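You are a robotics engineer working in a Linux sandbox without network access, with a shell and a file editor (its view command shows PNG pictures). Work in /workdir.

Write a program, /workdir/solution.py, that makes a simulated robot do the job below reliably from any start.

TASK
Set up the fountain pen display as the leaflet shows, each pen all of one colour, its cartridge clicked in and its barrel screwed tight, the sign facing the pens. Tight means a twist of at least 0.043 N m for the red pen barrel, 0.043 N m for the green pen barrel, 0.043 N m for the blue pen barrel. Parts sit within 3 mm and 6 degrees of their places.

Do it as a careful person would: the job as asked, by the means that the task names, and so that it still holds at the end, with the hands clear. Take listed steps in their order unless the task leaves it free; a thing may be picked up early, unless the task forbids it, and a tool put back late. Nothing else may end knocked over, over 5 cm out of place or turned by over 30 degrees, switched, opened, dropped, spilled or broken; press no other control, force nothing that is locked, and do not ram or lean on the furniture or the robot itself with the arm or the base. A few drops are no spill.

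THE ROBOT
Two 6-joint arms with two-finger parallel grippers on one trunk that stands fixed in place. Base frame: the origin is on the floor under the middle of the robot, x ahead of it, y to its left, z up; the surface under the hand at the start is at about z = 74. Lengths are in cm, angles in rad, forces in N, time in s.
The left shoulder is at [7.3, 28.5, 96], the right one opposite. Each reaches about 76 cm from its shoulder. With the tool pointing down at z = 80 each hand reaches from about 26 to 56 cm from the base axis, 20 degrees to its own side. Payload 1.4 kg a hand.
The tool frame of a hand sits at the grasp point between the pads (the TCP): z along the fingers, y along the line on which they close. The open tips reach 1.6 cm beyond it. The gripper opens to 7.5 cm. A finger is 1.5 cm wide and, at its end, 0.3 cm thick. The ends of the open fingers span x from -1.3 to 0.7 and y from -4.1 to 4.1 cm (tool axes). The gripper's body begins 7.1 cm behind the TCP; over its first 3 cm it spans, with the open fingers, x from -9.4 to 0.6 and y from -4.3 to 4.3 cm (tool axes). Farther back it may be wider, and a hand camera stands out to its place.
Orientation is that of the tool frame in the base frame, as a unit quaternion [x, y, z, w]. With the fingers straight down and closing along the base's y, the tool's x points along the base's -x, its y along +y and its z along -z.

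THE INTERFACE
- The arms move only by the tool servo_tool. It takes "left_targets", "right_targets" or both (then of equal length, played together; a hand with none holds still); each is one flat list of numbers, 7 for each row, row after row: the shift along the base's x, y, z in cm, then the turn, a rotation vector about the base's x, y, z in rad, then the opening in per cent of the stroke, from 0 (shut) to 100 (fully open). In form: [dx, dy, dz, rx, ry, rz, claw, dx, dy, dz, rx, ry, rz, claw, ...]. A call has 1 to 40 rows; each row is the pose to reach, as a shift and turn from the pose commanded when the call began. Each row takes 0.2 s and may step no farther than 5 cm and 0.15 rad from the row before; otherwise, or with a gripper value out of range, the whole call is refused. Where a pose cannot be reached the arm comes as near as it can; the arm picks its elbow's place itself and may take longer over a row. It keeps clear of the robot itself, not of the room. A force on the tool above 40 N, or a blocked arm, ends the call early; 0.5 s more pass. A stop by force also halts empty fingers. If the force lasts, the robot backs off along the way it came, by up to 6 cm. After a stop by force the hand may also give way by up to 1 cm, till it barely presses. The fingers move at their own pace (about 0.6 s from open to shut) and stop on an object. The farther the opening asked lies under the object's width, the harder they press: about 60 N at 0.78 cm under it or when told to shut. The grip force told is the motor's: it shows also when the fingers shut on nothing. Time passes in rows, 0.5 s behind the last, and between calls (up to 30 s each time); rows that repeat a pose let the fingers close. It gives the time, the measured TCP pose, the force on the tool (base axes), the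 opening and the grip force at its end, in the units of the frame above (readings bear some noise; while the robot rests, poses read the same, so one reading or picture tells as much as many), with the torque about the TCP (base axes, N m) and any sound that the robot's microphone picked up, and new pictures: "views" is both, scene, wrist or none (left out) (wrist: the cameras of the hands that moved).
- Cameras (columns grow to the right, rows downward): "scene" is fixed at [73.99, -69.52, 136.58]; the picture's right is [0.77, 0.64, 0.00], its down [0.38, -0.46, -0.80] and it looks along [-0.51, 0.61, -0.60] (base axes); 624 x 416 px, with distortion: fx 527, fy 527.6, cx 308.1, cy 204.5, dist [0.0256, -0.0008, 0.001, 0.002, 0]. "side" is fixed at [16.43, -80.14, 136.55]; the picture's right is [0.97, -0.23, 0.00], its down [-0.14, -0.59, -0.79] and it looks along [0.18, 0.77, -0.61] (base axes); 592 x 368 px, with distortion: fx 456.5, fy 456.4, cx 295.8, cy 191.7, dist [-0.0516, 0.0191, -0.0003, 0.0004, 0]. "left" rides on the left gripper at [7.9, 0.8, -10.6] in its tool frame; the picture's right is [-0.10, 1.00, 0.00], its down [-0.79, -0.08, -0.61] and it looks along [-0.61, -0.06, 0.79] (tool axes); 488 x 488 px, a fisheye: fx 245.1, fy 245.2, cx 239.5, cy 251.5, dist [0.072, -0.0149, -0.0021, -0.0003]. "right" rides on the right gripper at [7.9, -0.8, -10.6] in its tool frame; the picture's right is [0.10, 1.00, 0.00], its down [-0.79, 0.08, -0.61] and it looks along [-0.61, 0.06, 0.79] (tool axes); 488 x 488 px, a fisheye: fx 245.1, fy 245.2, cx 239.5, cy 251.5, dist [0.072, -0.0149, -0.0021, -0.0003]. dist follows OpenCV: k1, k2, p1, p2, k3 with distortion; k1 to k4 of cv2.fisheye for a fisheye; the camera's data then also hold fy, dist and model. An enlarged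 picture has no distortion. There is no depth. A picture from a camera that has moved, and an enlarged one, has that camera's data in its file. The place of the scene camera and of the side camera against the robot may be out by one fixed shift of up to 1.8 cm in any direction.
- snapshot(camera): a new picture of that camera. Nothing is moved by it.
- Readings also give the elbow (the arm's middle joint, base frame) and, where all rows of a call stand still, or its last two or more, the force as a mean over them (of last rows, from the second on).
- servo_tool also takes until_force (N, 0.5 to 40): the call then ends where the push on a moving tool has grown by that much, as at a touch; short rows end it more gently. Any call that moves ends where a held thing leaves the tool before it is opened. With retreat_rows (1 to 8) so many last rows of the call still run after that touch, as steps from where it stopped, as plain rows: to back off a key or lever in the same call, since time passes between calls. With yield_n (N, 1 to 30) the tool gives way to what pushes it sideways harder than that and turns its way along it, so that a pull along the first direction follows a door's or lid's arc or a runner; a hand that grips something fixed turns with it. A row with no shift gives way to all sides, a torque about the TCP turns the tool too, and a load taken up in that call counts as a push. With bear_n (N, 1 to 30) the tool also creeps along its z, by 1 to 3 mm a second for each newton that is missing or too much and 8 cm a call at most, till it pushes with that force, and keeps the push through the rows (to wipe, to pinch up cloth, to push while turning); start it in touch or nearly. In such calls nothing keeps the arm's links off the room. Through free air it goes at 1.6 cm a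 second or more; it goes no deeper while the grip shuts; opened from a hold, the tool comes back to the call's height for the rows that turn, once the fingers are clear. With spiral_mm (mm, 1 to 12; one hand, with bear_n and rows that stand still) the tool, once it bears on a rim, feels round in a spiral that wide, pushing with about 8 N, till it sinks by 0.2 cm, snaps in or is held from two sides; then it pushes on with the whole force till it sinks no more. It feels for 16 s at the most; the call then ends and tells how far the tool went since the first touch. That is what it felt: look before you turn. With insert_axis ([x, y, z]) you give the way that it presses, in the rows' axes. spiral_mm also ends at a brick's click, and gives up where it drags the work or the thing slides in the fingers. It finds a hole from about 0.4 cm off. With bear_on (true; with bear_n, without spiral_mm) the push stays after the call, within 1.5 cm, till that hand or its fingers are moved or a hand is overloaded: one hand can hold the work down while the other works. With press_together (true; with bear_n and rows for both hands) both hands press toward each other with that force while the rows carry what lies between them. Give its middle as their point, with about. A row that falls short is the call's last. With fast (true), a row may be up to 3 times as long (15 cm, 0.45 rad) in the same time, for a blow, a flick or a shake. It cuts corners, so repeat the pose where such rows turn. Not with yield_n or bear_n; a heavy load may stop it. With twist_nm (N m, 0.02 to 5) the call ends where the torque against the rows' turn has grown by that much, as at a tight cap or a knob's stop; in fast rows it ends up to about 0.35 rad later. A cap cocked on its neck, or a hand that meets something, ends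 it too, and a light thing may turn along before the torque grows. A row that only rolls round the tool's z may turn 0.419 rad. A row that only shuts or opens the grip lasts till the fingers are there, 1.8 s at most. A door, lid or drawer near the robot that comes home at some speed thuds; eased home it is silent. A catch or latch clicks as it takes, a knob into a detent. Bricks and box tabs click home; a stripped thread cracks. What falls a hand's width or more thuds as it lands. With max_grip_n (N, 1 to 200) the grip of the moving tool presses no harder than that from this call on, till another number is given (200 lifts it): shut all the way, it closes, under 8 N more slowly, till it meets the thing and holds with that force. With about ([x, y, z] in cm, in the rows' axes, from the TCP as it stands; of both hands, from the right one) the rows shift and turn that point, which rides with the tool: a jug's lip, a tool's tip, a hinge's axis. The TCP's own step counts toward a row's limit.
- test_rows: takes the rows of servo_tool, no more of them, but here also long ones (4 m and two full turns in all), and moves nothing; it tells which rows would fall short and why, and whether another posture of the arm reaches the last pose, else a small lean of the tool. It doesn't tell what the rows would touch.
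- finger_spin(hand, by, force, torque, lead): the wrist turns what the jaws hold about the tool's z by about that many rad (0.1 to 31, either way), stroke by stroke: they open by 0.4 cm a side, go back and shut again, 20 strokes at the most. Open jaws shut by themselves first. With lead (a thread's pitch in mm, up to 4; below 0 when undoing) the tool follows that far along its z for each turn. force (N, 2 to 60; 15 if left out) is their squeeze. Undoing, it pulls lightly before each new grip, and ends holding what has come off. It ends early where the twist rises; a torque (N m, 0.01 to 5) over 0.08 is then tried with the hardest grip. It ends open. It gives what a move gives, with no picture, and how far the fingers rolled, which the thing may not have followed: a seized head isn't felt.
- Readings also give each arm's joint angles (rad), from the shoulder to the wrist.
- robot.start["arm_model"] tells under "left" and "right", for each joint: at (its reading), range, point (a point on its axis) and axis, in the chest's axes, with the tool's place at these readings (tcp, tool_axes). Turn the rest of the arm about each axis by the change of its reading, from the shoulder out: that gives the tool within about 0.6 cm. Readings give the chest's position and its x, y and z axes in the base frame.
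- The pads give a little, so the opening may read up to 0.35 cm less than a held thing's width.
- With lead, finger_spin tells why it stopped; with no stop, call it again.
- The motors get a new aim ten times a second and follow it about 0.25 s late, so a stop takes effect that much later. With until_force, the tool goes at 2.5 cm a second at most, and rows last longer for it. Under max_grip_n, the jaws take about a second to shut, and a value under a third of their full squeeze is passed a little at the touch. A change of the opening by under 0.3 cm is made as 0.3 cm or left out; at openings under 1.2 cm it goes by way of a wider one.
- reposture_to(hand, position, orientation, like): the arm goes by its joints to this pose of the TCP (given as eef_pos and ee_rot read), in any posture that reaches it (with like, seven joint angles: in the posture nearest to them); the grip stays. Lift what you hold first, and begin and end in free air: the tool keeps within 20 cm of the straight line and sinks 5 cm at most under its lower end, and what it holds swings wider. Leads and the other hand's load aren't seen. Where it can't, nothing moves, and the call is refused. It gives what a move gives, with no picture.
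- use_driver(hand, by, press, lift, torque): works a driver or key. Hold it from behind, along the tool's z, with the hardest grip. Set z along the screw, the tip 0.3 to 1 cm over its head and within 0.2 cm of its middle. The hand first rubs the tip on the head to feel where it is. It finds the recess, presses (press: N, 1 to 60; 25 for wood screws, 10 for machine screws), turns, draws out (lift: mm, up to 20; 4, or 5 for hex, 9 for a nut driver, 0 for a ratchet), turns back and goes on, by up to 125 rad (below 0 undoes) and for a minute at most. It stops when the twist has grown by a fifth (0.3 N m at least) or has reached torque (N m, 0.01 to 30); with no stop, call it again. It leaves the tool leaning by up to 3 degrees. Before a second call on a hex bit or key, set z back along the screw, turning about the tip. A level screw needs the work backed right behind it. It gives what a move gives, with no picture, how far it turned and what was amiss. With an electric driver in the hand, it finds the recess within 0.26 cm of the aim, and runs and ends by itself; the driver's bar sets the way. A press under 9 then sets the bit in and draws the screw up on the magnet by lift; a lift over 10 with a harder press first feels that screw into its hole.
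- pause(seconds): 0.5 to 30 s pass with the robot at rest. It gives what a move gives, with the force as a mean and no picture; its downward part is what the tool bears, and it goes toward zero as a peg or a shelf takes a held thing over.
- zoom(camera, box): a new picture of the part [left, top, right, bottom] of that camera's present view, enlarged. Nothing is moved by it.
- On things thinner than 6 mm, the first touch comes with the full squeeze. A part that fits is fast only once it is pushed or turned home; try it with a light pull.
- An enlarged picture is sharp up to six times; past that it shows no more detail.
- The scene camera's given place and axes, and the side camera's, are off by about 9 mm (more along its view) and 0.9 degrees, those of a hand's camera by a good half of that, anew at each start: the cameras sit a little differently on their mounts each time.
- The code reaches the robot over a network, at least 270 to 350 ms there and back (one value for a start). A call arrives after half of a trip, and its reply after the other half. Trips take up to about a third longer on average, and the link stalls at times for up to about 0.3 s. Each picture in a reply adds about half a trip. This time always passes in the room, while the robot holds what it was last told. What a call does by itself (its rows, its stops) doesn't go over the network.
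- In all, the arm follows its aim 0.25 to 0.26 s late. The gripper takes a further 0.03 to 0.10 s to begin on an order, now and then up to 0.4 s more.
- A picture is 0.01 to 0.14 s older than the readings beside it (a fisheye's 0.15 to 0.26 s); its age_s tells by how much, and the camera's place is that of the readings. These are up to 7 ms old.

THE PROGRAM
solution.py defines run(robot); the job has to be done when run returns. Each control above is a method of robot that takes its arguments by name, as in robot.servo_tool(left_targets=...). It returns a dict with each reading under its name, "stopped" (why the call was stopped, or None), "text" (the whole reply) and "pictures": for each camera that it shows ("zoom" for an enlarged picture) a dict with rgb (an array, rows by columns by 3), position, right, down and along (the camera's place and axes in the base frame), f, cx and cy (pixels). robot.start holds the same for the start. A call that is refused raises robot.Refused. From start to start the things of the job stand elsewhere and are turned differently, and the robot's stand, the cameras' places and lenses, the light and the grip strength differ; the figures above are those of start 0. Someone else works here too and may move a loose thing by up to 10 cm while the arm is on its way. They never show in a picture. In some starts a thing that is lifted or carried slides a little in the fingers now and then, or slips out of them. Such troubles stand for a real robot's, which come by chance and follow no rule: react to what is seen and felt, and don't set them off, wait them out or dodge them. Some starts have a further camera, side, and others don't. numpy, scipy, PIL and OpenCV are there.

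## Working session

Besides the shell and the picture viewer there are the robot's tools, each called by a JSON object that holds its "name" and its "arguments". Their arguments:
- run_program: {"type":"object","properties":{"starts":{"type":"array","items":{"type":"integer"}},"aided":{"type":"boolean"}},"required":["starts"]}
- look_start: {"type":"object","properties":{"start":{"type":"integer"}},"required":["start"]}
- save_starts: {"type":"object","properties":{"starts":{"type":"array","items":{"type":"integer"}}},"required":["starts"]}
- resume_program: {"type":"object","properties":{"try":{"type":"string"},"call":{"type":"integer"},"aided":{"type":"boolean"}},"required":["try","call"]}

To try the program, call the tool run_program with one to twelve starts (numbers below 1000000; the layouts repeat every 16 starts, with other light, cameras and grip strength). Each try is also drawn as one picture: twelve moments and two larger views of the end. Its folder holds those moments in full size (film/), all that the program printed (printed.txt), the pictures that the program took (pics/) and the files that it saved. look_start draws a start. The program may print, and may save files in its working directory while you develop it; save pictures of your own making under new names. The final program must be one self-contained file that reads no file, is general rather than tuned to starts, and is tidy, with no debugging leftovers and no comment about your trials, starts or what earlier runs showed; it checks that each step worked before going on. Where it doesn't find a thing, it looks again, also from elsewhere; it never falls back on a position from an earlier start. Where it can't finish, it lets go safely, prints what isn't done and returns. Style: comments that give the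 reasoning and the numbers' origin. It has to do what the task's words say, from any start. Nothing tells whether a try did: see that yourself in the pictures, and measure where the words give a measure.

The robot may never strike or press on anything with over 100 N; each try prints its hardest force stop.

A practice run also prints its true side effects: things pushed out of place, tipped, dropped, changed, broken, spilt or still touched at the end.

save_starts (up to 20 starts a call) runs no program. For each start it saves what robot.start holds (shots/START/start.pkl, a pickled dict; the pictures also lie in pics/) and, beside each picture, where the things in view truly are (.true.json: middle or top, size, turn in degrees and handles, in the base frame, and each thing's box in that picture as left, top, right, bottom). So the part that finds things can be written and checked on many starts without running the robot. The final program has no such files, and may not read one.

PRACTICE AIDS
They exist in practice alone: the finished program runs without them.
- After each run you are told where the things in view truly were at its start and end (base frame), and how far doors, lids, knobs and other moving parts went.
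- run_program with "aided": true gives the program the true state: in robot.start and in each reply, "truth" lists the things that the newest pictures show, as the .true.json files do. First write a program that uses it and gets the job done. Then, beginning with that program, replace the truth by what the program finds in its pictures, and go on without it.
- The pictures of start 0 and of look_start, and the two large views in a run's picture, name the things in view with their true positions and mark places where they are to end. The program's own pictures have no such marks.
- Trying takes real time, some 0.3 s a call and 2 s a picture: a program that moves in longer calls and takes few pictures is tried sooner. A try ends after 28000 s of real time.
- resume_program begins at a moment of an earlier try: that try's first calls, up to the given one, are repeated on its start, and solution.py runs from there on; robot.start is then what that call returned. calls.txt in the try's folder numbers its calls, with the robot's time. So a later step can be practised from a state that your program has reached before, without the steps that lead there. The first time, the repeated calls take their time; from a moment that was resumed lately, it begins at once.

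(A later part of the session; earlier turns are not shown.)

```bash
cd /workdir && cat src/80_skills.py
```

```text
# ----------------------------------------------------------------------------------------------
# Picking parts up, passing them from hand to hand, and setting them in place.
# ----------------------------------------------------------------------------------------------


class Hands(Lookout):
    def close_in(self, arm, goal, back, look, within):
        """Bring the tool to goal(), which shifts as look() improves the belief."""
        for attempt in range(4):
            target = goal()
            arm.come_down(target, back)
            if attempt and (arm.pose() - target)[:3, 3] @ unit(back) > 1.1:
                raise Trouble(f"something is in the way of the {arm.name} hand")
            look()
            miss = goal()[:3, 3] - arm.pose()[:3, 3]
            along = miss @ unit(back)
            if norm(miss - along * unit(back)) < within and abs(along) < 0.3:
                return
        if norm(miss) > 0.6:
            raise Trouble(f"the {arm.name} hand does not get to where it aims")

    def insist_on(self, arm, part, wide=False):
        """Look at a part with the hand's camera, first with the block that it stands in if `wide`.
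        It must not be missing."""
        block = [part.parent] if wide and isinstance(part.parent, Thing) else []
        if self.look(arm, block + [part], margin=7.0 if block else 2.0)[-1] is False and not self.seen_anyhow(part):
            raise Trouble(f"the {part.name} is not where it was")

    def shut_on(self, arm, part, grip):
        """Grip a part, and take it to lie between the pads."""
        arm.grip(0, 15 if grip.makeshift else part.squeeze)
        # Held askew by its slot, the sign keeps the fingers apart till it is lifted.
        spare = 1.0 if grip.makeshift else max(0.3, grip.span - 0.1) if isinstance(part, Sign) else 0.3
        if not -0.4 < arm.gap - grip.width < spare:
            raise Trouble(f"the {arm.name} hand shut to {arm.gap:.2f} cm on the {part.name}")
        T = inv(arm.pose()) @ part.pose()
        T = about(PAD, pose(swing(T[:3, :3] @ part.face(T[1, :3], grip.width), EY))) @ T
        T[1, 3] = 0
        arm.held, roll = part, 0.1 if part.lies() else 0.02
        self.world.put(part, arm, T, np.zeros((6, 6)))
        self.world.belief.loosen(part.node, part.play(0.12) + variances(0, 0, 0, 0, 0, roll))

    def let_go(self, arm, spare=1.4):
        arm.held = None
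        arm.grip(arm.gap + spare)

    def reach_for(self, arm, part, grip, opening):
        """Bring the open fingers down round a part. Returns how far up they are free of it again."""
        def goal(height):
            return shift(z=height) @ self.planner.open_pose(part, grip, opening)

        self.park(self.world.other(arm))
        arm.opening, planned = opening, goal(0)
        over = part.corners()[:, 2].max() + 0.4 + lowest_tip(planned, opening, -EZ)
        self.travel(arm, arm.solve(goal(over + 3.5))[0])
        self.insist_on(arm, part, wide=True)
        if (part.parent is None and norm((goal(0) - planned)[:3, 3]) > 0.25
                and np.isinf(self.planner.rate_picks(arm, part, [grip], opening)[0])):
            raise Trouble(f"seen from near, the {part.name} needs another grip")
        self.planner.tried.append((arm, planned))
        self.close_in(arm, lambda: goal(over), 1.6 * EZ, lambda: self.insist_on(arm, part), (opening - grip.span) / 6)
        if part.lies():
            # The table sets the depth: the fingertips rest on it with about a newton.
            arm.move(shift(z=-0.4) @ part.grip_frame() @ grip.entry, 0.4, free=False)
        else:
            arm.move(goal(0), 0.5)
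        return over

    def pick(self, arm, part, grip, opening):
        """Pick a part up from where it rests."""
        over = self.reach_for(arm, part, grip, opening)
        holder, inside, low, sag = part.parent, part.node.value, arm.pose(), arm.sag.copy()
        self.shut_on(arm, part, grip)
        arm.move(shift(z=over + 2.5) @ arm.pose(), 0.5)
        self.check_hold(arm)
        if holder in self.world.blocks() and self.hangs_on(holder, part, inside):
            arm.sag = sag
            arm.move(low, 0.4, free=False)
            self.let_go(arm)
            self.world.put(part, holder, inside, holder.play(0.05))
            raise Trouble(f"the {part.name} has jammed in the {holder.name}")

    def hangs_on(self, holder, part, inside):
        """Whether a holder has come up with the part that stood in it at `inside`. If it is missed
        in its place, it may as well have been turned a little."""
        world, arm, rest = self.world, part.parent, holder.pose()
        if self.look(arm, [holder])[0] is not False:
            return False
        world.put(holder, None, part.pose() @ inv(inside), carried(inv(inside), variances(0.1, 0.1, 0.2, 0.08, 0.08, 0.04)))
        hangs = self.look(arm, [holder])[0]
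        world.put(holder, None, rest, holder.doubt(rest, 1, 0.1))
        return bool(hangs)

    def rise(self, arm, part):
        """Take the open fingers up off a part."""
        here = arm.pose()
        height = part.corners()[:, 2].max() + 1.5 + lowest_tip(here, arm.gap, -EZ)
        # Stretched out, the arm may be able to rise only as it draws back.
        goals = [shift(*-back * unit(here[:2, 2]), height) @ here for back in (0, 1.5, 3)] + [here @ shift(z=-height - 1)]
        arm.move(max(goals, key=lambda goal: min(arm.solve(goal)[1], 0.02)), 0.5)

    def check_hold(self, arm):
        """See how a part lies in the hand, as it may have slid."""
        part = arm.held
        if arm.gap < 0.15:
            raise Trouble(f"the {part.name} has slipped out of the hand")
        self.world.belief.loosen(part.node, part.play(0.05))
        self.insist_on(arm, part)
        if isinstance(part, Sign):
            self.look_from_afar(part)

    def look_from_afar(self, sign):
        """A hand's camera sees the sign edge on, which leaves much to the fixed cameras."""
        for eye in self.world.fixed:
            self.look(eye, [sign], margin=3.0)

    def hand_over(self, giver, part, wanted):
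        """Pass a part to the other hand, in a grip of the `wanted` kinds. False if the hands find no way to meet."""
        taker, planner = self.world.other(giver), self.planner
        meetings = planner.meetings(part.node.value, giver.gap, part, wanted)
        self.park(taker)
        for angles, grip in itertools.islice(planner.handovers(giver, part, part.node.value, giver.gap, meetings), 0, 120, 15):
            def goal(back):
                return part.pose() @ grip.T @ shift(z=-back)

            self.travel(giver, angles)
            planner.tried.append((giver, giver.pose()))
            self.check_hold(giver)
            taker.opening = grip.width + 1.4
            over = 0.4 + lowest_tip(grip.T, 0, -EZ) + part.boxes[-1][2][2]
            close, room = taker.solve(np.array([goal(back) for back in np.linspace(over + 4, -0.5, 4)]))
            # The part may have been seen to lie otherwise than was planned.
            if room.min() > 0 and planner.clearance(taker, close, taker.opening, planner.obstacles(), None, True).min() > 1:
                way = self.way(taker, close[0])
                if taker.can_follow(np.vstack([way, close])):
                    break
        else:
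            return False
        taker.follow(way)
        self.check_hold(giver)
        self.insist_on(taker, part)
        self.close_in(taker, lambda: goal(over), -1.6 * goal(0)[:3, 2], lambda: self.insist_on(taker, part), 0.15)
        self.close_in(taker, lambda: goal(0), -(over + 0.6) * goal(0)[:3, 2], lambda: self.insist_on(taker, part), 0.12)
        self.shut_on(taker, part, grip)
        self.let_go(giver, 1.0)
        giver.move(giver.pose() @ shift(z=-5), 0.5)
        self.check_hold(taker)
        return True

    def lay_down(self, arm):
        """Put what a hand holds on a free part of the table."""
        part = arm.held
        self.park(self.world.other(arm))
        self.travel(arm, arm.solve(shift(z=4) @ self.planner.free_place(arm, part))[0])
        self.check_hold(arm)
        arm.move(shift(z=TABLE - 0.3 - part.corners()[:, 2].min()) @ arm.pose(), 0.4, free=False)
        self.let_go(arm)
        self.world.attach(part, None)
        self.rise(arm, part)
        if not (part.rest and self.sees(part)):
            self.find([part])

    def shove(self, arm, block, start, way):
        """Push a block aside with the shut fingers. The arm is soft, so it pushes the harder the more it lags."""
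        def goal(distance, height=0.0):
            return shift(*(RUN_UP + distance) * way + height * EZ) @ block.pose() @ before

        before, force, gone = inv(block.pose()) @ start, 0.0, -RUN_UP
        self.park(self.world.other(arm))
        self.planner.tried.append((arm, start))
        arm.opening = 0
        self.travel(arm, arm.solve(goal(gone, 6))[0])
        if self.look(arm, [block])[0] is False and self.track(block):
            raise Trouble(f"the {block.name} is not where it was")
        arm.move(goal(gone), 0.5)
        if (arm.pose() - goal(gone))[2, 3] > 1.1:
            raise Trouble(f"something is in the way of the {arm.name} hand")
        block.shoved = True
        while gone < SHOVE - 0.25 and force < 15:
            aim = min(gone + 0.9, SHOVE)
            arm.push_along(np.array([goal(distance) for distance in np.linspace(gone, aim, 5)[1:]]), force * way,
                           apply(arm.pose(), TIP * EZ))
            gone = (arm.pose() - goal(0))[:3, 3] @ way
            force = max(force + 1.2 * (aim - gone), 0)
        arm.move(goal(gone - 1.5), 0.4, free=False)
        arm.move(goal(gone - 1.5, 6), 0.5)
        self.world.put(block, None, shift(*max(gone, 0) * way) @ block.pose(), block.doubt(HERE, 0.6, 0.08))
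        self.park(arm)
        self.track(block)

    def fetch(self, part):
        """Get a part into a hand that can set it in place. Returns that arm."""
        world, planner = self.world, self.planner
        for _ in range(5):
            if part.parent not in world.arms:
                plan = planner.shoving(part) if part.known and part.lies() else None
                if plan is not None:
                    self.shove(*plan)
                plan = planner.fetching(part) if part.known else None
                if plan is None:
                    raise OutOfReach(f"no hand can get at the {part.name}")
                self.pick(*plan)
                if plan[2].makeshift:
                    self.lay_down(part.parent)
                    continue
            arm = part.parent
            if part.held_by_end() and planner.best_seat(arm, part) is not None:
                return arm
            if not (self.hand_over(arm, part, planner.placings(world.other(arm), part))
                    or self.hand_over(arm, part, {grip.kind: grip.cost for grip in part.passing_grips})):
                if isinstance(part, Sign):  # lying flat, it could not be picked up again
                    break
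                self.lay_down(arm)
        raise Trouble(f"no hand gets a good hold of the {part.name}")

    def sight(self, arm, part, wide):
        """See a held part and its seat together."""
        world = self.world
        things = [world.stand] + [thing for thing in self.planner.bases(part)[1:] if thing is not world.stand] + [part]
        points = np.vstack([part.corners(), apply(part.place(), part.entry * EZ)])
        seen = self.look(arm, things, points, 6.0 if wide else 2.0)
        if seen[0] is False:
            raise Trouble("the stand is not where it was")
        if seen[-1] is False and not self.seen_anyhow(part):
            raise Trouble(f"the {part.name} is not where it was")
        if wide:
            for eye in world.fixed:
                self.look(eye, things, points, 4.0)

    def set_in(self, arm, part):
        """Lower a held part into its seat, as far as it goes lightly."""
        self.park(self.world.other(arm))
        if not part.turn_for(self.planner.best_seat(arm, part)):
            raise Trouble(f"the {arm.name} hand cannot set the {part.name} in place")
        self.planner.tried.append((arm, part.tool_over(0)))
        self.travel(arm, arm.solve(part.tool_over(part.clear + 2.5))[0])
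        self.check_hold(arm)
        self.sight(arm, part, True)
        if isinstance(part, Rod):
            part.clicked, part.turns_made = False, 0.0
            self.land(arm, part)
            self.settle(arm, part)
        else:
            self.slide_in(arm, part)

    def land(self, arm, rod):
        """Bring a rod down on the rim of its close fit, or with luck into that."""
        self.close_in(arm, lambda: rod.tool_over(rod.clear + 0.5), 1.5 * EZ, lambda: self.sight(arm, rod, True), 0.12)
        if isinstance(rod, Barrel):
            # With the cartridge inside it there is no room to swerve.
            arm.move(rod.tool_over(rod.clear - 0.9), 0.3, free=False)
            if rod.offset()[2] > rod.clear - 0.4:
                raise Trouble(f"the {rod.name} rests on the cartridge")
            arm.move(rod.tool_over(rod.entry - 0.2), 0.3, free=False)
            return
        if rod.clear > rod.entry:
            self.close_in(arm, lambda: rod.tool_over(rod.entry + 0.4), 1.3 * EZ, lambda: self.sight(arm, rod, False), 0.08)
        # Held up by the rim, a tilted hand slides off sideways, so it is aimed only just under it.
        arm.come_down(rod.tool_over(rod.entry - 0.2), 1.4 * EZ, free=False)

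    def probe(self, arm, rod):
        """Press lightly, and see whether a rod has gone in past the rim."""
        arm.press([1, 2, 3, 3], rod.pose()[:3, 3])
        self.world.belief.loosen(rod.node, rod.play(0.04))
        self.sight(arm, rod, True)
        if abs(rod.offset()[2] - rod.entry) < 0.25:
            self.world.touch(rod, rod.entry - 0.03)
        return rod.sunk()

    def settle(self, arm, rod):
        """A rod's chamfer catches from about a millimetre off, which is as well as the arm can aim.
        So it is worked about on the rim, under two newtons, till it drops in."""
        aim = np.zeros(2)
        for attempt in itertools.count():
            if self.probe(arm, rod):
                return
            off = rod.offset()
            if attempt == 7 or norm(off[:2]) > 0.7 or off[2] > rod.entry + 0.5:
                raise Trouble(f"the {rod.name} does not go into its place")
            if isinstance(rod, Cartridge) and attempt % 2:
                self.land(arm, rod)
            elif not (isinstance(rod, Nib) and attempt % 2 and self.wriggle(arm, rod)):
                # Where the last aim has left it shows how far the hand falls beside its aim.
                aim = np.clip(aim - 0.6 * off[:2], -0.4, 0.4)
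                if isinstance(rod, Barrel):
                    self.scrub(arm, rod, aim, attempt)
                else:
                    self.stir(arm, rod, aim, off)

    @staticmethod
    def stir(arm, rod, aim, off):
        """Three turns of a spiral that starts on the side where the rod stands and ends at the aim."""
        part = np.linspace(0, 1, 31)[1:]
        angle, radius = 6 * math.pi * part + math.atan2(off[1], off[0]), 0.28 * np.minimum(4 * part, 4 * (1 - part) / 3)
        arm.push_along(np.array([shift(*aim + r * np.array([math.cos(a), math.sin(a)])) @ rod.tool_over(off[2])
                                 for a, r in zip(angle, radius)]), -2 * EZ, rod.pose()[:3, 3])

    @staticmethod
    def scrub(arm, barrel, aim, attempt):
        """The cartridge inside a barrel keeps it within 2 mm of the middle. Pushed to and fro against
        that, each time along another line, it passes over the middle."""
        part, T = np.linspace(0, 1, 37)[1:], barrel.tool_over(barrel.offset()[2])
        angle = 2.1 * np.floor(2.999 * part) + 0.5 * attempt
        ways = np.sin(6 * math.pi * part)[:, None] * np.c_[np.cos(angle), np.sin(angle), np.zeros(len(part))]
        ways[:, :2] += aim / 0.3
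        arm.push_along(np.array([shift(*0.3 * way) @ T for way in ways]), 1.5 * ways - 2 * EZ, barrel.pose()[:3, 3])

    def wriggle(self, arm, nib):
        """A hexagon has five degrees of play. On the rim it is turned to and fro till it drops, in
        steps so short that it is not wrenched once it has. Tells whether it seems to have."""
        start, point, last = arm.pose(), nib.pose()[:3, 3], 0
        arm.grip(0, 25)
        for angle in (7, 14, 21, 7, -7, -14, -21, -7):
            poses = about(point, spin(2, np.linspace(last, angle, 5)[1:] * DEG)) @ start
            if np.isfinite(self.planner.rate(arm, poses, arm.gap, 0.1, self.planner.bases(nib))).all():
                arm.push_along(poses, -2.5 * EZ, point)
                last = angle
                if nib.offset()[2] < nib.entry - 0.3:
                    return True
        return False

    def slide_in(self, arm, part):
        """A square part has half a millimetre of play and no chamfer. So it leans, dips one corner
        well inside the hole, slides that against the two walls, and is stood up along them."""
        def goal(way, height, inset, leans):
            corner = np.r_[way * part.boxes[0][2][:2], 0]
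            lean = spin(2, way[0] * way[1] * leans[2]) @ spin(0, -way[1] * leans[0]) @ spin(1, way[0] * leans[1])
            return part.place() @ shift(*-way * inset, height) @ about(corner, lean) @ inv(part.node.value)

        def cost(way):
            T = goal(way, part.entry - 0.5, part.inset, part.leans)
            return self.planner.rate(arm, T[None], arm.gap, 2, self.planner.bases(part))[0]

        ways = sorted(map(np.array, itertools.product((-1, 1), repeat=2)), key=cost)
        for way in ([way for way in ways if cost(way) <= cost(ways[0]) + 1.5] * 4)[:4]:
            def hover():
                return goal(way, part.entry + 0.5, part.inset, part.leans)

            self.close_in(arm, hover, 1.5 * EZ, lambda: self.sight(arm, part, True), 0.12)
            arm.come_down(goal(way, part.entry - 0.25, part.inset, part.leans), 1.4 * EZ, free=False)
            # Each stage: rows, depth, what is left of the inset (x, y) and of the leans, force (x, y, down).
            stages = np.array([(0, 0.25, 1, 1, 1, 1, 1, 0, 0, 0), (3, 0.3, 1, 1, 1, 1, 1, 0, 0, 1.5),
                               (7, 0.5, 1, 0, 1, 1, 0, 0, 2.5, 1.5), (6, 0.6, 0, 0, 0.6, 1, 0, 3, 2, 1.5),
                               (7, part.entry, 0, 0, 0.2, 0, 0, 2, 1, 3), (5, part.entry, 0, 0, 0, 0, 0, 0, 0, 4)])
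            rows, place = np.cumsum(stages[:, 0]), part.place()
            steps = np.column_stack([np.interp(np.arange(1, rows[-1] + 1), rows, column) for column in stages.T[1:]])
            arm.push_along(np.array([goal(way, part.entry - s[0], s[1:3] * part.inset, s[3:6] * part.leans) for s in steps]),
                           steps[:, 6:] * np.r_[way, -1] @ place[:3, :3].T, place[:3, 3])
            arm.press([3, 1, 0], place[:3, 3])
            self.world.belief.loosen(part.node, part.play(0.15))
            self.sight(arm, part, True)
            foot = rectangle(0, 0, 0, *part.boxes[0][2][:2])
            misses = apply(inv(part.place()) @ part.pose(), foot) - foot
            if np.linalg.norm(misses, axis=1).max() < 0.6:
                return
            arm.move(shift(z=part.entry + 1 - min(misses[:, 2].min(), 0)) @ arm.pose(), 0.4)
            self.check_hold(arm)
            if self.planner.best_seat(arm, part) is None:  # it has shifted too far in the fingers
                break
        raise Trouble(f"the {part.name} does not go into its place")

    def push_home(self, arm, part):
        """Press a part down in its seat: a cartridge ever harder till it snaps in (at 5 to 25 N)."""
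        point, force, around = part.pose()[:3, 3], 5, self.planner.obstacles(self.planner.bases(part))
        arm.press([3, 4, force, force], point)
        # The wrist bends under the push, which must not bring the hand down on anything.
        while (isinstance(part, Cartridge) and not part.clicked and force < 30
               and self.planner.clearance(arm, arm.angles()[None], arm.gap, around)[0] > 0.2):
            force += 2.5
            arm.press([force - 1, force], point)
            part.pressed += force >= 30
        arm.press(np.r_[np.arange(force, 0, -3.0), 0, 0], point)

    def screw(self, barrel):
        """Screw a barrel tight in strokes about its axis, as few places let a hand stand upright.
        Returns the arm that did it."""
        nib = barrel.base

        def axis():
            return barrel.seats()[0] @ shift(z=-barrel.THREAD / 2)

        def sweep(a, b, step):
            part = np.linspace(0, 1, 4 + int(abs(b - a) / (step * DEG)))[1:]
            return axis() @ spin(2, a + (b - a) * (0.5 * part + 0.25 * (1 - np.cos(math.pi * part)))) @ grip.T

        def heading():
            return last + wrap(yaw_of(inv(axis()) @ arm.pose() @ inv(grip.T)) - last - 2) + 2

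        arc = self.planner.arc(barrel, axis())
        if arc is None:
            raise Trouble(f"no hand can turn the {barrel.name}")
        arm, grip, first, last = arc
        self.world.put(barrel, nib, inv(nib.pose()) @ axis(), barrel.play(0.1))
        self.reach_for(arm, barrel, Grip(spin(2, first) @ grip.T, grip.width, 0), grip.width + 1.4)
        # The stop lies at nearly twice the 0.043 N m asked for. The joints' friction can set it off too,
        # so it counts only at the thread's end, and must come in two strokes running. Under 20 N
        # the pads slip at about 0.14 N m, well before the nib unit is wrenched round in its socket.
        stops, barrel.turns_made = 0, min(barrel.turns_made, 2.9)
        while stops < 2 or barrel.turns_made < 3.1:
            if barrel.turns_made > 6:
                raise Trouble(f"the {barrel.name} does not get tight")
            if arm.opening == 0:
                arm.grip(grip.width + 1.4)
                arm.follow(arm.solve(sweep(heading(), first, 6))[0])
            arm.grip(0, 20 if barrel.turns_made < 3.7 else 28)
            if abs(arm.gap - grip.width) > 0.3:
                raise Trouble(f"the {barrel.name} is not between the fingers")
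            stop = {"twist_nm": 0.08} if barrel.turns_made + (first - last) / (2 * math.pi) > 2.8 else {}
            arm.push_along(sweep(first, last, 5), -2 * EZ, axis()[:3, 3], **stop)
            stops = stops + 1 if arm.reply["stopped"] else 0
            barrel.turns_made += max((first - heading()) / (2 * math.pi), 0.02)
        # The nib unit has been turned to the end of its five degrees of play, and is eased off that.
        arm.follow(arm.solve(sweep(heading(), heading() + 5 * DEG, 2))[0], free=False)
        self.let_go(arm)
        self.rise(arm, barrel)
        return arm
```

```bash
cd /workdir && cat src/50_arm.py
```

```text
# ----------------------------------------------------------------------------------------------
# An arm: moving it exactly in spite of soft joints, and knowing where its hand truly is.
# ----------------------------------------------------------------------------------------------


class Trouble(Exception):
    """A step did not go as planned; the job looks again and tries anew."""


class OutOfReach(Trouble):
    """Trying anew is of no use till something else has been moved."""


class Arm:
    # Measured on the joints: stiffness (N m / rad), the lag by sliding friction, and the play
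    # between motor and link (rad).
    STIFFNESS = np.array([80, 80, 80, 10, 10, 10.0])
    FRICTION = np.array([4, 8, 5, 5, 6, 5]) * 1e-3
    PLAY = np.array([3, 0.5, 2.5, 2.5, 2, 0.5]) * 1e-3
    # What the readings miss beyond a fixed offset drifts with the posture, by about this much.
    DRIFT = np.array([2, 3, 3, 4, 3, 3]) * 1e-3
    # Measured with the cameras: the joints read up to 8 degrees off. The readings make up for most
    # of that as if the arm's foot stood up to 2 cm aside, but by no more than 0.13 rad in any joint.
    ERRORS = (variances(*np.array([2, 2, 2, 3.5, 2.5, 4]) * DEG), variances(1.1, 0.7, 0.6, 0.01, 0.016, 0.012),
              0.15 ** 2 + variances(*[0.05] * 6))

    def __init__(self, robot, side, belief):
        self.robot, self.name, self.belief = robot, side, belief
        self.chain = Chain(robot.start, side)
        self.lens = View(robot.start["pictures"][side])
        self.q = (np.array(robot.start["arm_model"][side]["at"])[Chain.JOINTS] - self.chain.zero) * self.chain.sign
        self.told_mount = inv(self.chain.fk(self.q)) @ self.lens.told
        self.offset, self.foot, self.cap = (belief.add(np.zeros(6), spread) for spread in self.ERRORS)
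        self.drift = belief.add(np.zeros(6), variances(*self.DRIFT))
        self.mount = belief.add(self.told_mount, variances(0.45, 0.45, 0.9, 0.007, 0.007, 0.007))
        self.aim, self.sag, self.heading, self.slack = self.q.copy(), np.zeros(6), np.zeros(6), np.zeros(6)
        self.gap = self.opening = STROKE
        self.held, self.reply, self.adrift = None, robot.start, False

    # Where it is.

    def error(self, q):
        """How far the links stand off the readings q."""
        fixed = self.offset.value
        back = self.chain.carry(q + fixed, self.foot.value - np.r_[np.zeros(5), fixed[0]])
        excess = np.abs(back / (0.13 * np.exp(self.cap.value))).max(axis=-1, keepdims=True)
        return fixed + self.drift.value + back / np.maximum(excess, 1)

    def unsettle(self, share):
        """Doubt what has been learnt about the joints again, by a share of the first doubt."""
        for node, spread in zip((self.offset, self.foot, self.cap), self.ERRORS):
            self.belief.loosen(node, share ** 2 * spread)

    def readings(self, angles, rounds=8):
        """What the motors read when the links stand at these angles."""
        q = angles - self.offset.value
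        for _ in range(rounds):
            q = angles - self.error(q)
        return q

    def angles(self):
        return self.q + self.slack + self.error(self.q)

    def pose(self):
        return self.chain.fk(self.angles())

    def camera(self):
        return self.pose() @ self.mount.value

    def nodes(self):
        return [self.offset, self.foot, self.cap, self.drift]

    def camera_nodes(self):
        return self.nodes() + [self.mount]

    def solve(self, T):
        """The links' true angles for tool poses, and the room left to their and the motors' limits."""
        angles = self.chain.ik(T)
        return angles, np.minimum(self.chain.room(angles) + 0.03, self.chain.room(self.readings(angles, 2)))

    def balls(self, angles, gap, load=None):
        """The centres and radii of the balls that fill the hand with its load, then the limbs."""
        frames = self.chain.frames(angles)
        groups = [(frames[6], hand_balls(gap) if load is None else np.vstack([load, hand_balls(gap)]))]
        groups += [(frames[k], np.array(LIMBS[k])) for k in (3, 2, 1)]
        return (np.concatenate([apply(T, b[:, :3]) for T, b in groups], axis=-2),
                np.concatenate([b[:, 3] for _, b in groups]))

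    def hulls(self):
        centres, radii = self.balls(self.angles(), self.gap)
        cube = box_corners((-0.8,) * 3, (0.8,) * 3)
        count = 5 + sum(map(len, LIMBS.values()))
        return ([apply(self.pose(), corners) for corners in hand_hulls(self.gap)],
                [c + r * cube for c, r in zip(centres[-count:], radii[-count:])])

    def read(self, reply):
        """The joint readings are noisy but the tool's place is not, so that place corrects them."""
        q = (np.array(reply[self.name + "_joint angles"])[Chain.JOINTS] - self.chain.zero) * self.chain.sign
        place = self.chain.fk(q)[:3, 3]
        J = self.chain.jacobian(q, place)[:3]
        self.q = q + J.T @ np.linalg.solve(J @ J.T + 25 * np.eye(3), reply[self.name + "_eef_pos"] - place)
        self.gap, self.reply = reply[self.name + "_finger_gap"], reply

    def note_picture(self, view):
        self.q = self.chain.ik(view.told @ inv(self.told_mount))

    # Moving it.

    def rows(self, aims):
        start, rows, turn = self.chain.fk(self.aim), [], np.zeros(3)
        for T in self.chain.fk(aims):
            # Past half a turn the rotation vector has to go on growing, not flip over.
            short = rotvec(T[:3, :3] @ start[:3, :3].T)
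            turn = short if norm(short - turn) < 3 else short - 2 * math.pi * unit(short)
            rows += [*(T[:3, 3] - start[:3, 3]), *turn, 100 * self.opening / STROKE]
        return {self.name + "_targets": [float(v) for v in rows]}

    def send(self, aims, **options):
        """Play the motors' aims, one a row. Any stop but an asked-for one on twist is a trouble."""
        for first in range(0, len(aims), 40):
            chunk, before = np.array(aims[first:first + 40]), self.q
            self.read(self.robot.servo_tool(**self.rows(chunk), **options))
            self.aim, stopped, text = chunk[-1], self.reply["stopped"], self.reply["text"]
            self.age(np.abs(self.q - before).max())
            if isinstance(self.held, Cartridge) and re.search(r"heard:.*(snap|click)", text):
                self.held.clicked = True
            if stopped:
                self.take_stock()
                if "twist_nm" in options and "torque" in stopped:
                    return
                raise Trouble(f"the {self.name} arm did not get there: {stopped}")
            # A row that falls short is the call's last. Stretched out, the arm falls a few degrees
            # short even of where it stands, which does no harm.
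            short = re.search(r"\(row (\d+):.*short by ([\d.]+) cm and ([\d.]+) rad", text)
            if short and (np.abs(chunk[int(short[1]) - 1] - self.aim).max() > 0.02
                          or float(short[2]) > 0.5 or float(short[3]) > 0.12):
                self.take_stock()
                raise Trouble(f"the {self.name} arm has no room")

    def take_stock(self):
        """After a stop the robot counts its rows from about where the arm stands."""
        self.aim, self.sag, self.adrift = self.q, np.zeros(6), True

    def anchor(self, angles):
        """Make that count exact again, by naming the pose of a posture that the arm has just reached."""
        aim = self.readings(angles)
        T = self.chain.fk(aim)
        try:
            self.read(self.robot.reposture_to(hand=self.name, position=T[:3, 3].tolist(),
                                              orientation=Rotation.from_matrix(T[:3, :3]).as_quat().tolist(),
                                              like=list(self.reply[self.name + "_joint angles"])))
        except self.robot.Refused:
            return
        self.aim, self.sag, self.adrift = aim, np.zeros(6), False
        if self.reply["stopped"]:
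            self.take_stock()

    def age(self, moved):
        keep = math.exp(-moved / 0.8 - (0.02 if moved > 0.003 else 0.001))
        self.drift.value = self.drift.value * keep
        self.belief.loosen(self.drift, variances(*self.DRIFT) * (1 - keep ** 2), keep)
        self.belief.loosen(self.cap, variances(*[0.03] * 6) * (1 - keep ** 2))
        if self.held is not None:
            self.belief.loosen(self.held.node, variances(0.005, 0.002, 0.005, 0.0005, 0.001, 0.0005))

    def follow(self, path, push=0.0, free=True, **options):
        """Take the links along a path of true angles, one point a row.

        Each motor is aimed ahead by its friction and play. `push` is a further aim (for each row
        or for all) that makes the hand press. Only a free move tells how the arm sags.
        """
        last, aims = self.angles(), []
        push = np.broadcast_to(push, (len(path), 6))
        for angles, extra in zip(path, push):
            step = angles - last
            self.heading = np.where(np.abs(step) > 4e-4, np.sign(step), self.heading)
            self.slack = np.where(np.abs(step) > 4e-4, -self.heading * self.PLAY, self.slack)
            aims.append(self.readings(angles - self.slack) + self.heading * self.FRICTION + self.sag + extra)
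            last = angles
        travelled = np.abs(np.diff(np.vstack([self.angles(), path]), axis=0)).sum(axis=0)
        self.send(self.spaced(aims), **options)
        if free:
            self.sag += np.where(travelled > 0.012, 0.7 * np.clip(last - self.angles(), -0.025, 0.025), 0)

    def spaced(self, aims):
        """Put in rows wherever a step would pass the servo's limit of 5 cm and 0.15 rad."""
        out = [self.aim]
        for aim in aims:
            step, last = np.abs(gap_between(self.chain.fk(out[-1]), self.chain.fk(aim))), out[-1]
            n = 1 + int(max(norm(step[:3]) / 4.2, norm(step[3:]) / 0.125))
            out += [last + (aim - last) * k / n for k in range(1, n + 1)]
        return out[1:]

    def sweep(self, a, b):
        """A path by the joints that starts and ends gently, so that the servo cuts no corner."""
        length = np.linalg.norm(np.diff(self.chain.fk(np.linspace(a, b, 8))[:, :3, 3], axis=0), axis=1).sum()
        n = 2 + int(max(length / 2.8, np.abs(b - a).max() / 0.1))
        part = np.arange(1, n + 1) / n
        return a + np.outer(0.5 * part + 0.25 * (1 - np.cos(math.pi * part)), b - a)

    def line(self, goal, start=None, step=0.6):
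        """A straight path of the tool, `step` cm a row."""
        start = self.pose() if start is None else start
        way = gap_between(start, goal)
        n = 1 + int(max(norm(way[:3]), 12 * norm(way[3:])) / step)
        path, room = self.solve(np.array([nudge(start, way * k / n) for k in range(1, n + 1)]))
        if room.min() < -0.05:
            raise Trouble(f"the {self.name} arm cannot reach along its way")
        return path

    def move(self, goal, step=0.6, free=True):
        self.follow(self.line(goal, step=step), free=free)

    def come_down(self, goal, back, free=True):
        """Arrive at a pose from `back` (a shift) before it, with every joint sliding as it stops.

        A joint that has stuck jumps by some millimetres at the hand when it breaks loose, but
        one that slides stops within half a millimetre of where it did before. So a joint that
        would hardly move on the way in is first drawn back a little.
        """
        start = shift(*back) @ goal
        path = self.line(goal, start, 0.4)
        first = self.solve(start)[0]
        way = path[-1] - first
        swerve = np.where(way < -0.003, 1, -1) * np.maximum(0.014 - np.abs(way), 0)
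        fade = np.clip(1 - np.arange(1, len(path) + 1) / max(1, len(path) - 1), 0, 1)
        lead = self.line(start, step=0.9)
        lead[-1] += swerve
        self.follow(np.vstack([lead, lead[-1:], path + np.outer(fade, swerve)]), free=free)

    def bend_for(self, force, point, angles=None):
        """The further aim with which the springy joints press with a force at a point."""
        J = self.chain.jacobian(self.angles() if angles is None else angles, point)
        return J[:3].T @ force / 100 / self.STIFFNESS

    def press(self, forces, point):
        """Stay where the hand is and push down at a point, with one force for each row."""
        self.follow(np.tile(self.angles(), (len(forces), 1)), np.outer(forces, self.bend_for(-EZ, point)), False)

    def push_along(self, poses, forces, point, **options):
        """Go through tool poses, one a row, pressing at a point with a force for each."""
        path, room = self.solve(poses)
        if room.min() < -0.05:
            raise Trouble(f"the {self.name} arm cannot reach along its way")
        forces = np.broadcast_to(forces, (len(path), 3))
        self.follow(path, [self.bend_for(force, point, angles) for force, angles in zip(forces, path)], False, **options)

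    def grip(self, opening, force=200):
        self.opening = float(np.clip(opening, 0, STROKE))
        self.send([self.aim] * (2 if opening > 0 else 4), max_grip_n=force)

    def can_follow(self, path):
        """Whether the robot's own guard lets the arm along a path."""
        aims = self.readings(path[::-1][::1 + len(path) // 40][::-1]) + self.sag
        return "fall short" not in self.robot.test_rows(**self.rows(aims))["text"]
```

```bash
cd /workdir && sed -n 95,429p src/40_things.py
```

```text
        + [polygon_edge(hexagon(x, y, 0, 1.3), LIGHTER, 0.18) for x, y in SOCKETS.values()]
        + [circle_edge((x, y - 2, 0.01), 0.5, unit(to_wood), 12, 0.5) for (x, y), to_wood
           in zip(SOCKETS.values(), [(-0.3, 0.6, 0.1), (0.9, 0.1, 0.1), (0.75, 0.45, -0.5)])])


class NibHolder(Thing):
    """The block that the sign starts in, leaning back in its slot."""

    SIGN = shift(0, 3.5, -1.0) @ spin(0, -3 * DEG)
    boxes = [(HERE, (-8.5, -6, -3.8), (8.5, 6, 0))]
    plane, patches = 3.0, spot("white", 8.5, 6, 2.5)
    marks = [((x, y, 0), ("white",)) for x in (-7, -2.6, 2.6, 7) for y in (-4.5, 0)]
    edges = np.vstack([circle_edge((x, -3, 0), 0.75, LIGHTER, 20, 1.5) for x in (-5.2, 0, 5.2)])

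    def outline(self, eye):
        return np.vstack([self.edges, box_edges(eye, *self.boxes[0][1:], 0.5, 0.3)])


class BarrelHolder(Thing):
    """A plate with holes for the cartridges (toward -y) and pegs for the barrels."""

    PLACES = (-5.2, 0.0, 5.2)
    boxes = [(HERE, (-8.5, -6, -2.0), (8.5, 6, 0))]
    plane, patches = 1.8, spot("white", 8.5, 6, 2.5)

    @property
    def marks(self):
        """Till it has been found, its barrels tell it from the other block."""
        return [] if self.known else [((x, 3, z), COLOURS) for x in self.PLACES for z in (0.7, 1.8, 3)]

    def outline(self, eye):
        plate = box_edges(eye, *self.boxes[0][1:], 0.4, 0.3)
        if self.known:
            return plate
        return np.vstack([plate] + [flanks(eye - (x, 3, 0), (0.3, 0.77), (5.5, 0.77), ANY, 0.4, 0.6)
                                    + np.r_[x, 3, np.zeros(11)] for x in self.PLACES])


class Leaflet(Thing):
    """A board on an easel, only ever in the way. Its frame lies in its lower edge."""

    BOARD = spin(0, -28 * DEG)
    boxes = [(BOARD, (-21, 0, 0), (21, 0.6, 29.7)), (HERE, (-21, 0, 0), (21, 19.3, 0.5))]
    patches = [("table", 1.0, (-20, 20, -1.6, 0)), ("table", -1.0, (-20, 20, 0, 2.4))]
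    yaws, turns, sure = np.arange(-135, -44, 3) * DEG, (0,), 0.4
    edges = polygon_edge(apply(BOARD, [(-21, 0, 0.2), (21, 0, 0.2), (21, 0, 29.7), (-21, 0, 29.7)]), ANY, 1.0)

    def resting(self, x, y, yaw):
        return upright(x, y, TABLE, yaw)


class Part(Thing):
    """A thing that has to be set in a place: `seat`, in the frame of the thing `base`.

    It is free above its seat from the height `clear` on, and a close fit below `entry`.
    """

    fold = 1        # how many times in a turn about its z it looks the same
    squeeze = 25    # N
    flats = (None, 0, 0)  # the width across its flat sides, the first one's direction, their spacing
    handle = 0.0    # a hand that is to set it in place must hold it above this height
    rest = 0.0      # how far it is raised from its resting pose when it has to be put down
    close_fit = 0.0  # the height on it at which the close fit begins
    leans = inset = None  # for a part that goes in corner first: how it leans, how far in the corner lands
    passing_grips = []    # by which one hand holds it while the other changes its grip
    base = seat = None
    home = None           # the holder that it stood in at first, and its pose there
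    turned = 0

    def seats(self):
        return self.base.pose() @ self.seat @ spin(2, 2 * math.pi * np.arange(self.fold) / self.fold)

    def place(self):
        """The one of its like seats that it is meant for."""
        return self.seats()[self.turned]

    def turn_for(self, seat):
        self.turned = self.turned if seat is None else seat
        return seat is not None

    def tool_over(self, height):
        """The pose of the hand that holds it, when it is this high over its place."""
        return shift(z=height) @ self.place() @ inv(self.node.value)

    def offset(self):
        """How far the start of its close fit is from where it should end up."""
        return apply(self.pose(), self.close_fit * EZ) - apply(self.place(), self.close_fit * EZ)

    def lies(self):
        return False

    def sunk(self):
        """Whether it has gone in past the rim of its seat."""
        off = self.offset()
        return not self.lies() and norm(off[:2]) < 0.45 and off[2] < self.entry - 0.35

    def sits(self, height=0.0):
        """Whether it is in its place, `height` over its seat, as closely as the job asks."""
        off, lean = self.offset(), lean_of(inv(self.place()) @ self.pose())
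        raised = self.base.offset()[2] if isinstance(self.base, Part) else 0
        return norm(off[:2]) < 0.3 and off[2] + raised < height + 0.2 and lean < 5.5 * DEG

    def grip_frame(self):
        """The pose that its grips are counted from."""
        return self.pose()

    def pick_grips(self):
        return self.grips

    def held_by_end(self):
        """Whether a hand holds it from above, as it must to set it in place."""
        T = self.node.value
        return T[2, 2] < 0.1 and abs(T[1, 2]) < 0.3 and apply(inv(T), PAD)[2] > self.handle

    def face(self, direction, width):
        """The way across it, near this direction of its frame, in which the pads come to lie."""
        angle = math.atan2(direction[1], direction[0])
        if width == self.flats[0]:
            angle -= wrap(angle - self.flats[1], self.flats[2])
        return np.array([math.cos(angle), math.sin(angle), 0])


class Rod(Part):
    """A slim part of one colour, with its frame at its lower end."""

    grain, yaws, reach = 0.25, np.arange(0, 180, 15) * DEG, 0.5
    fold = 24

    def __init__(self, colour):
        super().__init__(f"{colour} {self.kind}")
        self.colour, self.leaving = colour, LEAVING[colour]
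        self.patches = spot(colour, (self.dyed[1] - self.dyed[0]) / 2, 0.85 * self.radius, 0.7)
        self.plane, self.reversed = 1.3 * self.radius, about(np.mean(self.dyed) * EZ, spin(0, math.pi))
        self.marks = [((0, 0, z), (colour,)) for z in np.interp([0.15, 0.3, 0.45, 0.6], [0, 1], self.dyed)]

    def resting(self, x, y, yaw):
        return upright(x, y, TABLE + self.radius, yaw) @ spin(1, math.pi / 2) @ shift(z=-np.mean(self.dyed))

    def settled(self, T):
        middle = apply(T, np.mean(self.dyed) * EZ)
        return pose(swing(T[:3, 2], unit(T[:3, 2] * (1, 1, 0))) @ T[:3, :3],
                    (middle[0], middle[1], TABLE + self.radius)) @ shift(z=-np.mean(self.dyed))

    def doubt(self, T, shift_cm, yaw):
        level = carried(pose(T[:3, :3]), variances(shift_cm, shift_cm, 0.06, 0.015, 0.015, yaw))
        return level + variances(0, 0, 0, 0, 0, 0.3)

    def lies(self):
        return not isinstance(self.parent, Arm) and lean_of(self.pose()) > 1

    def grip_frame(self):
        """Lying, it is gripped from above however it has rolled."""
        T = self.pose()
        return T @ spin(2, math.atan2(-T[2, 1], -T[2, 0])) if self.lies() else T

    def pick_grips(self):
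        return self.lying_grips if self.lies() else self.grips


def post(radius, low, high):
    return HERE, (-radius, -radius, low), (radius, radius, high)


class Nib(Rod):
    """From its point up: nib and feed, the coloured hexagon, a steel collar, the threaded spigot."""

    kind, radius, length, dyed = "nib unit", 0.73, 5.8, (1.86, 4.6)
    FLATS, RIM, COLLAR, SPIGOT = 1.26, 0.775, 4.9, 0.555
    boxes = [post(0.35, 0, 1.86), post(0.64, 1.86, 4.6), post(RIM, 4.6, COLLAR), post(SPIGOT, COLLAR, length)]
    fold, squeeze = 6, 45
    clear, entry, close_fit, handle = 3.1, 1.24, 1.86, 4.5
    grips = all_round(top_grips(COLLAR + 0.12, 2 * SPIGOT), 24, fold)
    # Close by a wall there may be room for the fingers only at the spigot, or at the feed.
    lying_grips = (table_grips([(2.7, 0), (3.5, 0.6)], radius, FLATS) + table_grips([(1.1, 1.5)], radius, 0.7, True)
                   + table_grips([(5.55, 0), (5.8, 0.4)], radius, 2 * SPIGOT, True))

    def outline(self, eye):
        low, high = self.dyed
        ridges = hexagon(0, 0, 0, self.FLATS)
        facing = (ridges + np.roll(ridges, -1, axis=0)) / 2
        shown = facing @ eye > (self.FLATS / 2) ** 2
        above = eye[2] > self.length + 0.3 * math.hypot(eye[0], eye[1])
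        parts = [flanks(eye, (self.COLLAR, self.SPIGOT), (self.length, self.SPIGOT), ANY, 0.15, 0.7),
                 flanks(eye, (high, self.RIM), (self.COLLAR, self.RIM), ANY, 0.1, 0.5),
                 near_arc(eye, self.COLLAR, self.RIM, None if above else EZ, ANY, 0.4, 4.0 if above else 2.1),
                 near_arc(eye, self.length, self.SPIGOT, None if above else EZ, ANY, 0.5, 6.2 if above else 2.1),
                 near_arc(eye, high, self.RIM if eye[2] > high else 0.66, EZ, self.leaving)]
        for k, (ridge, after) in enumerate(zip(ridges, np.roll(ridges, -1, axis=0))):
            if shown[k] != shown[k - 1]:
                parts.append(line_edge(ridge + (low + 0.2) * EZ, ridge + (high - 0.3) * EZ, ridge, self.leaving, 0.13))
            # The hexagon ends in a short chamfer. Seen from the point, its colour ends at the far side.
            if shown[k] == (eye[2] > low - 0.1 * norm(eye)):
                parts.append(line_edge(0.9 * ridge + low * EZ, 0.9 * after + low * EZ, -EZ, self.leaving, 0.15))
        if above:
            parts.append(circle_edge((0, 0, self.length), 0.37, LIGHTER, 16))
        return np.vstack(parts)

    def roll_in(self, view, T, hidden):
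        """By how much it is turned about its axis against T, in the camera's frame, or None.

        The outline hardly tells, but the hexagon's faces differ in shade.
        """
        eye = inv(T)[:3, 3]
        degrees = round(math.atan2(eye[1], eye[0]) / DEG) + np.arange(-52, 53)
        z, angle = np.meshgrid(np.linspace(self.dyed[0] + 0.2, self.dyed[1] - 0.3, 16), degrees * DEG)
        points = np.stack([self.radius * np.cos(angle), self.radius * np.sin(angle), z], -1)
        uv = view.pixels(apply(T, points))
        seen = view.shows(uv) & ~hidden(points.reshape(-1, 3), eye).reshape(z.shape)
        level, score = np.log(view.sample(uv, 1.0) + 14), np.zeros(60)
        for k in range(3, len(degrees) - 3):
            both = seen[k - 3] & seen[k + 3]
            if both.sum() >= 4:
                step = np.median((level[k + 3] - level[k - 3])[both], axis=0)
                score[degrees[k] % 60] += math.tanh(norm(step) / 0.4)
        best = int(score.argmax())
        score = np.roll(score, 30 - best)
        if score[30] < 0.06 + 1.6 * np.delete(score, np.arange(22, 39)).max():
            return None
        peak = np.maximum(score[24:37] - score[30] / 2, 0)
        return (best - 30 + np.average(np.arange(-6, 7), weights=peak)) * DEG


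class Tube(Rod):
    """A round part: coloured, with a pale band. Its `sides` are the lines (height, radius) along which
    its colour ends, a little inside its true outline."""

    def seats(self):
        """The nib unit rocks in its socket, but rights itself under what is set on it."""
        T = self.base.pose()
        return about(apply(T, Nib.length * EZ), pose(swing(T[:3, 2], EZ))) @ super().seats()

    def outline(self, eye):
        r, (below, above) = self.sides[0][1][1], self.band
        parts = [flanks(eye, low, high, self.leaving, self.length / 28) for low, high in self.sides]
        parts += [near_arc(eye, below, r, EZ, self.leaving), near_arc(eye, above, r, -EZ, self.leaving)]
        for way, (z, radius) in ((-1, self.sides[0][0]), (1, self.sides[-1][1])):
            facing = way * (eye[2] - z) > 0
            parts.append(near_arc(-eye if facing else eye, z, radius, way * EZ, self.leaving, 0.7))
        return np.vstack(parts)


class Cartridge(Tube):
    kind, radius, length, dyed, band = "cartridge", 0.35, 3.8, (0, 3.8), (3.0, 3.31)
    sides = [((0.0, 0.2), (0.18, 0.333)), ((0.18, 0.333), (3.0, 0.333)), ((3.31, 0.333), (3.8, 0.3))]
    boxes = [post(radius, 0, length)]
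    in_holder = (-3, -1)
    clicked, pressed = False, 0  # whether it has been heard to snap in, and how often it has had the full push
    clear = entry = 0.9
    seat = shift(z=Nib.length - entry)
    grips = all_round(top_grips(2.1, 2 * radius), 24, 24)
    lying_grips = table_grips([(0.7, 0)], radius, 2 * radius)


class Barrel(Tube):
    kind, radius, length, dyed, band = "barrel", 0.775, 8.4, (0, 8.4), (5.85, 6.2)
    sides = [((0.0, 0.76), (5.85, 0.76)), ((6.2, 0.76), (7.85, 0.63)), ((7.85, 0.63), (8.4, 0.39))]
    boxes = [post(radius, 0, length)]
    in_holder, squeeze, rest = (3, 0), 40, 90 * DEG  # laid flat, it would roll away
    THREAD = 0.3  # it comes to rest this far over the collar, and is drawn down in three turns
    turns_made = 0.0
    seat, entry = shift(z=Nib.COLLAR + THREAD), Nib.length - Nib.COLLAR - THREAD
    clear = entry + Cartridge.length - Cartridge.entry
    turning_grips = top_grips(4.4, 2 * radius)
    grips = all_round(turning_grips, 24, 24)
    lying_grips = table_grips([(2.4, 0), (1.2, 0.5)], radius, 2 * radius)


class Sign(Part):
    """Its frame lies in its lower edge; the print faces -y."""

    LOW, HIGH = (-7, -0.2, 0), (7, 0.2, 7.5)
    boxes = [(HERE, LOW, HIGH)]
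    flats = (0.4, math.pi / 2, math.pi)
    clear = entry = 1.2
    seat = shift(*Stand.SLOT, -entry)
    squeeze, leans, inset = 50, np.array([8, 3, 0.8]) * DEG, np.array([0.4, 0.22])
    grips = all_round([Grip(shift(x=x) @ grip.T, 0.4, grip.cost + (x / 6) ** 2)
                       for x in (-5.5, -3, 0, 3, 5.5) for grip in top_grips(5.3, 0.4)]
                      + [Grip(shift(x=-5.4) @ from_the_top(5, tilt), 0.4, 3) for tilt in (68, 78, 90, -30)], 2, 1)

    # Held by its lower edge or low by a side, it leaves the other hand room for any of these.
    passing_grips = all_round([Grip(shift(x, 0, 2.2) @ spin(1, angle) @ from_the_top(0, tilt), 0.4, abs(tilt) / 30)
                               for x, angle in ((-3, math.pi), (3, math.pi), (-4.8, -math.pi / 2), (4.8, math.pi / 2))
                               for tilt in (-25, 0, 25)], 2, 1)

    def play(self, size):
        """Flat between the pads, it can hardly but slide and swivel in its own plane."""
        if not isinstance(self.parent, Arm):
            return super().play(size)
        flex = min(size, 0.12)
        return carried(shift(*-PAD) @ self.node.value, variances(size, flex, size, flex / 6, size / 3, flex / 6))

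    def grip_frame(self):
        """It is gripped upright, in the middle of its slot's play. Pinched at a lean, it can jam there."""
        T = self.pose()
        return about(apply(T, 0.5 * EZ), pose(swing(T[:3, 2], EZ))) @ T

    def pick_grips(self):
        """Out of easy reach it is pinched askew, and comes into line as it leaves the slot."""
        return self.grips + [grip.askew(apply(grip.T, (0, 0, 0.9)), 0, angle, 1 + (angle / 14) ** 2)
                             for grip in self.grips for angle in (-10, 10, -17, 17, -24, 24, -30, 30, -36, 36)]

    def outline(self, eye):
        return box_edges(eye, self.LOW, self.HIGH, 0.35)


class Bottle(Part):
    """Its frame lies in the middle of its base."""

    SHOULDER, CAP, TOP, ROUND = 4.0, 1.32, 5.6, 0.4
    LABEL = [(-1.41, -2, 1.5), (1.41, -2, 1.5), (1.41, -2, 3.33), (-1.41, -2, 3.33)]
    boxes = [post(2, 0, SHOULDER), post(CAP, SHOULDER, TOP)]
    plane, grain, reach = 2.5, 0.4, 0.9
    yaws, turns = (0,), np.arange(0, 90, 22.5) * DEG
    patches = [("table", -1.0, (-2, 2, -2, 2)), ("table", 0.9, (-5.5, 5.5, -5.5, 5.5)), ("dark", 0.5, (-2, 2, -2, 2))]
    marks = [(corner, ("dark", "white", "blue")) for corner in rectangle(0, 0, SHOULDER, 1.3, 1.3)]
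    fold, flats, sure = 4, (4.0, 0, math.pi / 2), 0.6
    squeeze = 45  # held by its cap any lighter, it swivels when its foot is slid along a wall
    clear = entry = 1.2
    seat = shift(*Stand.RECESS, -entry)
    leans, inset = np.array([6, 6, 0]) * DEG, np.array([0.35, 0.35])
    grips = all_round(top_grips(1.8, 4.0), 4, fold) + all_round(top_grips(SHOULDER + 0.25, 2 * CAP, 0.7), 24, fold)

    def outline(self, eye):
        labels = [polygon_edge(apply(turned, self.LABEL), -LIGHTER, 0.25)
                  for turned in spin(2, np.arange(4) * math.pi / 2) if unit(eye - 2.5 * EZ) @ turned[:3, 1] < -0.27]
        inner = 1.98 - self.ROUND
        body = skyline(eye, (-inner, -inner, self.ROUND), (inner, inner, self.SHOULDER - self.ROUND), self.ROUND, LIGHTER, 0.3)
        body = body[~Boxes(self.boxes[1:]).hide(body[:, :3], eye, -0.05)]
        cap = np.vstack([circle_edge((0, 0, self.TOP - 0.1), self.CAP, ANY, 20),
                         flanks(eye, (self.SHOULDER + 0.1, self.CAP), (self.TOP - 0.15, self.CAP), ANY, 0.25)])
        # Against the dark glass the dark cap hardly shows.
        behind = cap[:, :3] + 20 * unit(cap[:, :3] - eye)
        cap[Boxes(self.boxes[:1]).hide(behind, eye, 0.0), 12] = 0.2
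        return np.vstack(labels + [body, cap])
```

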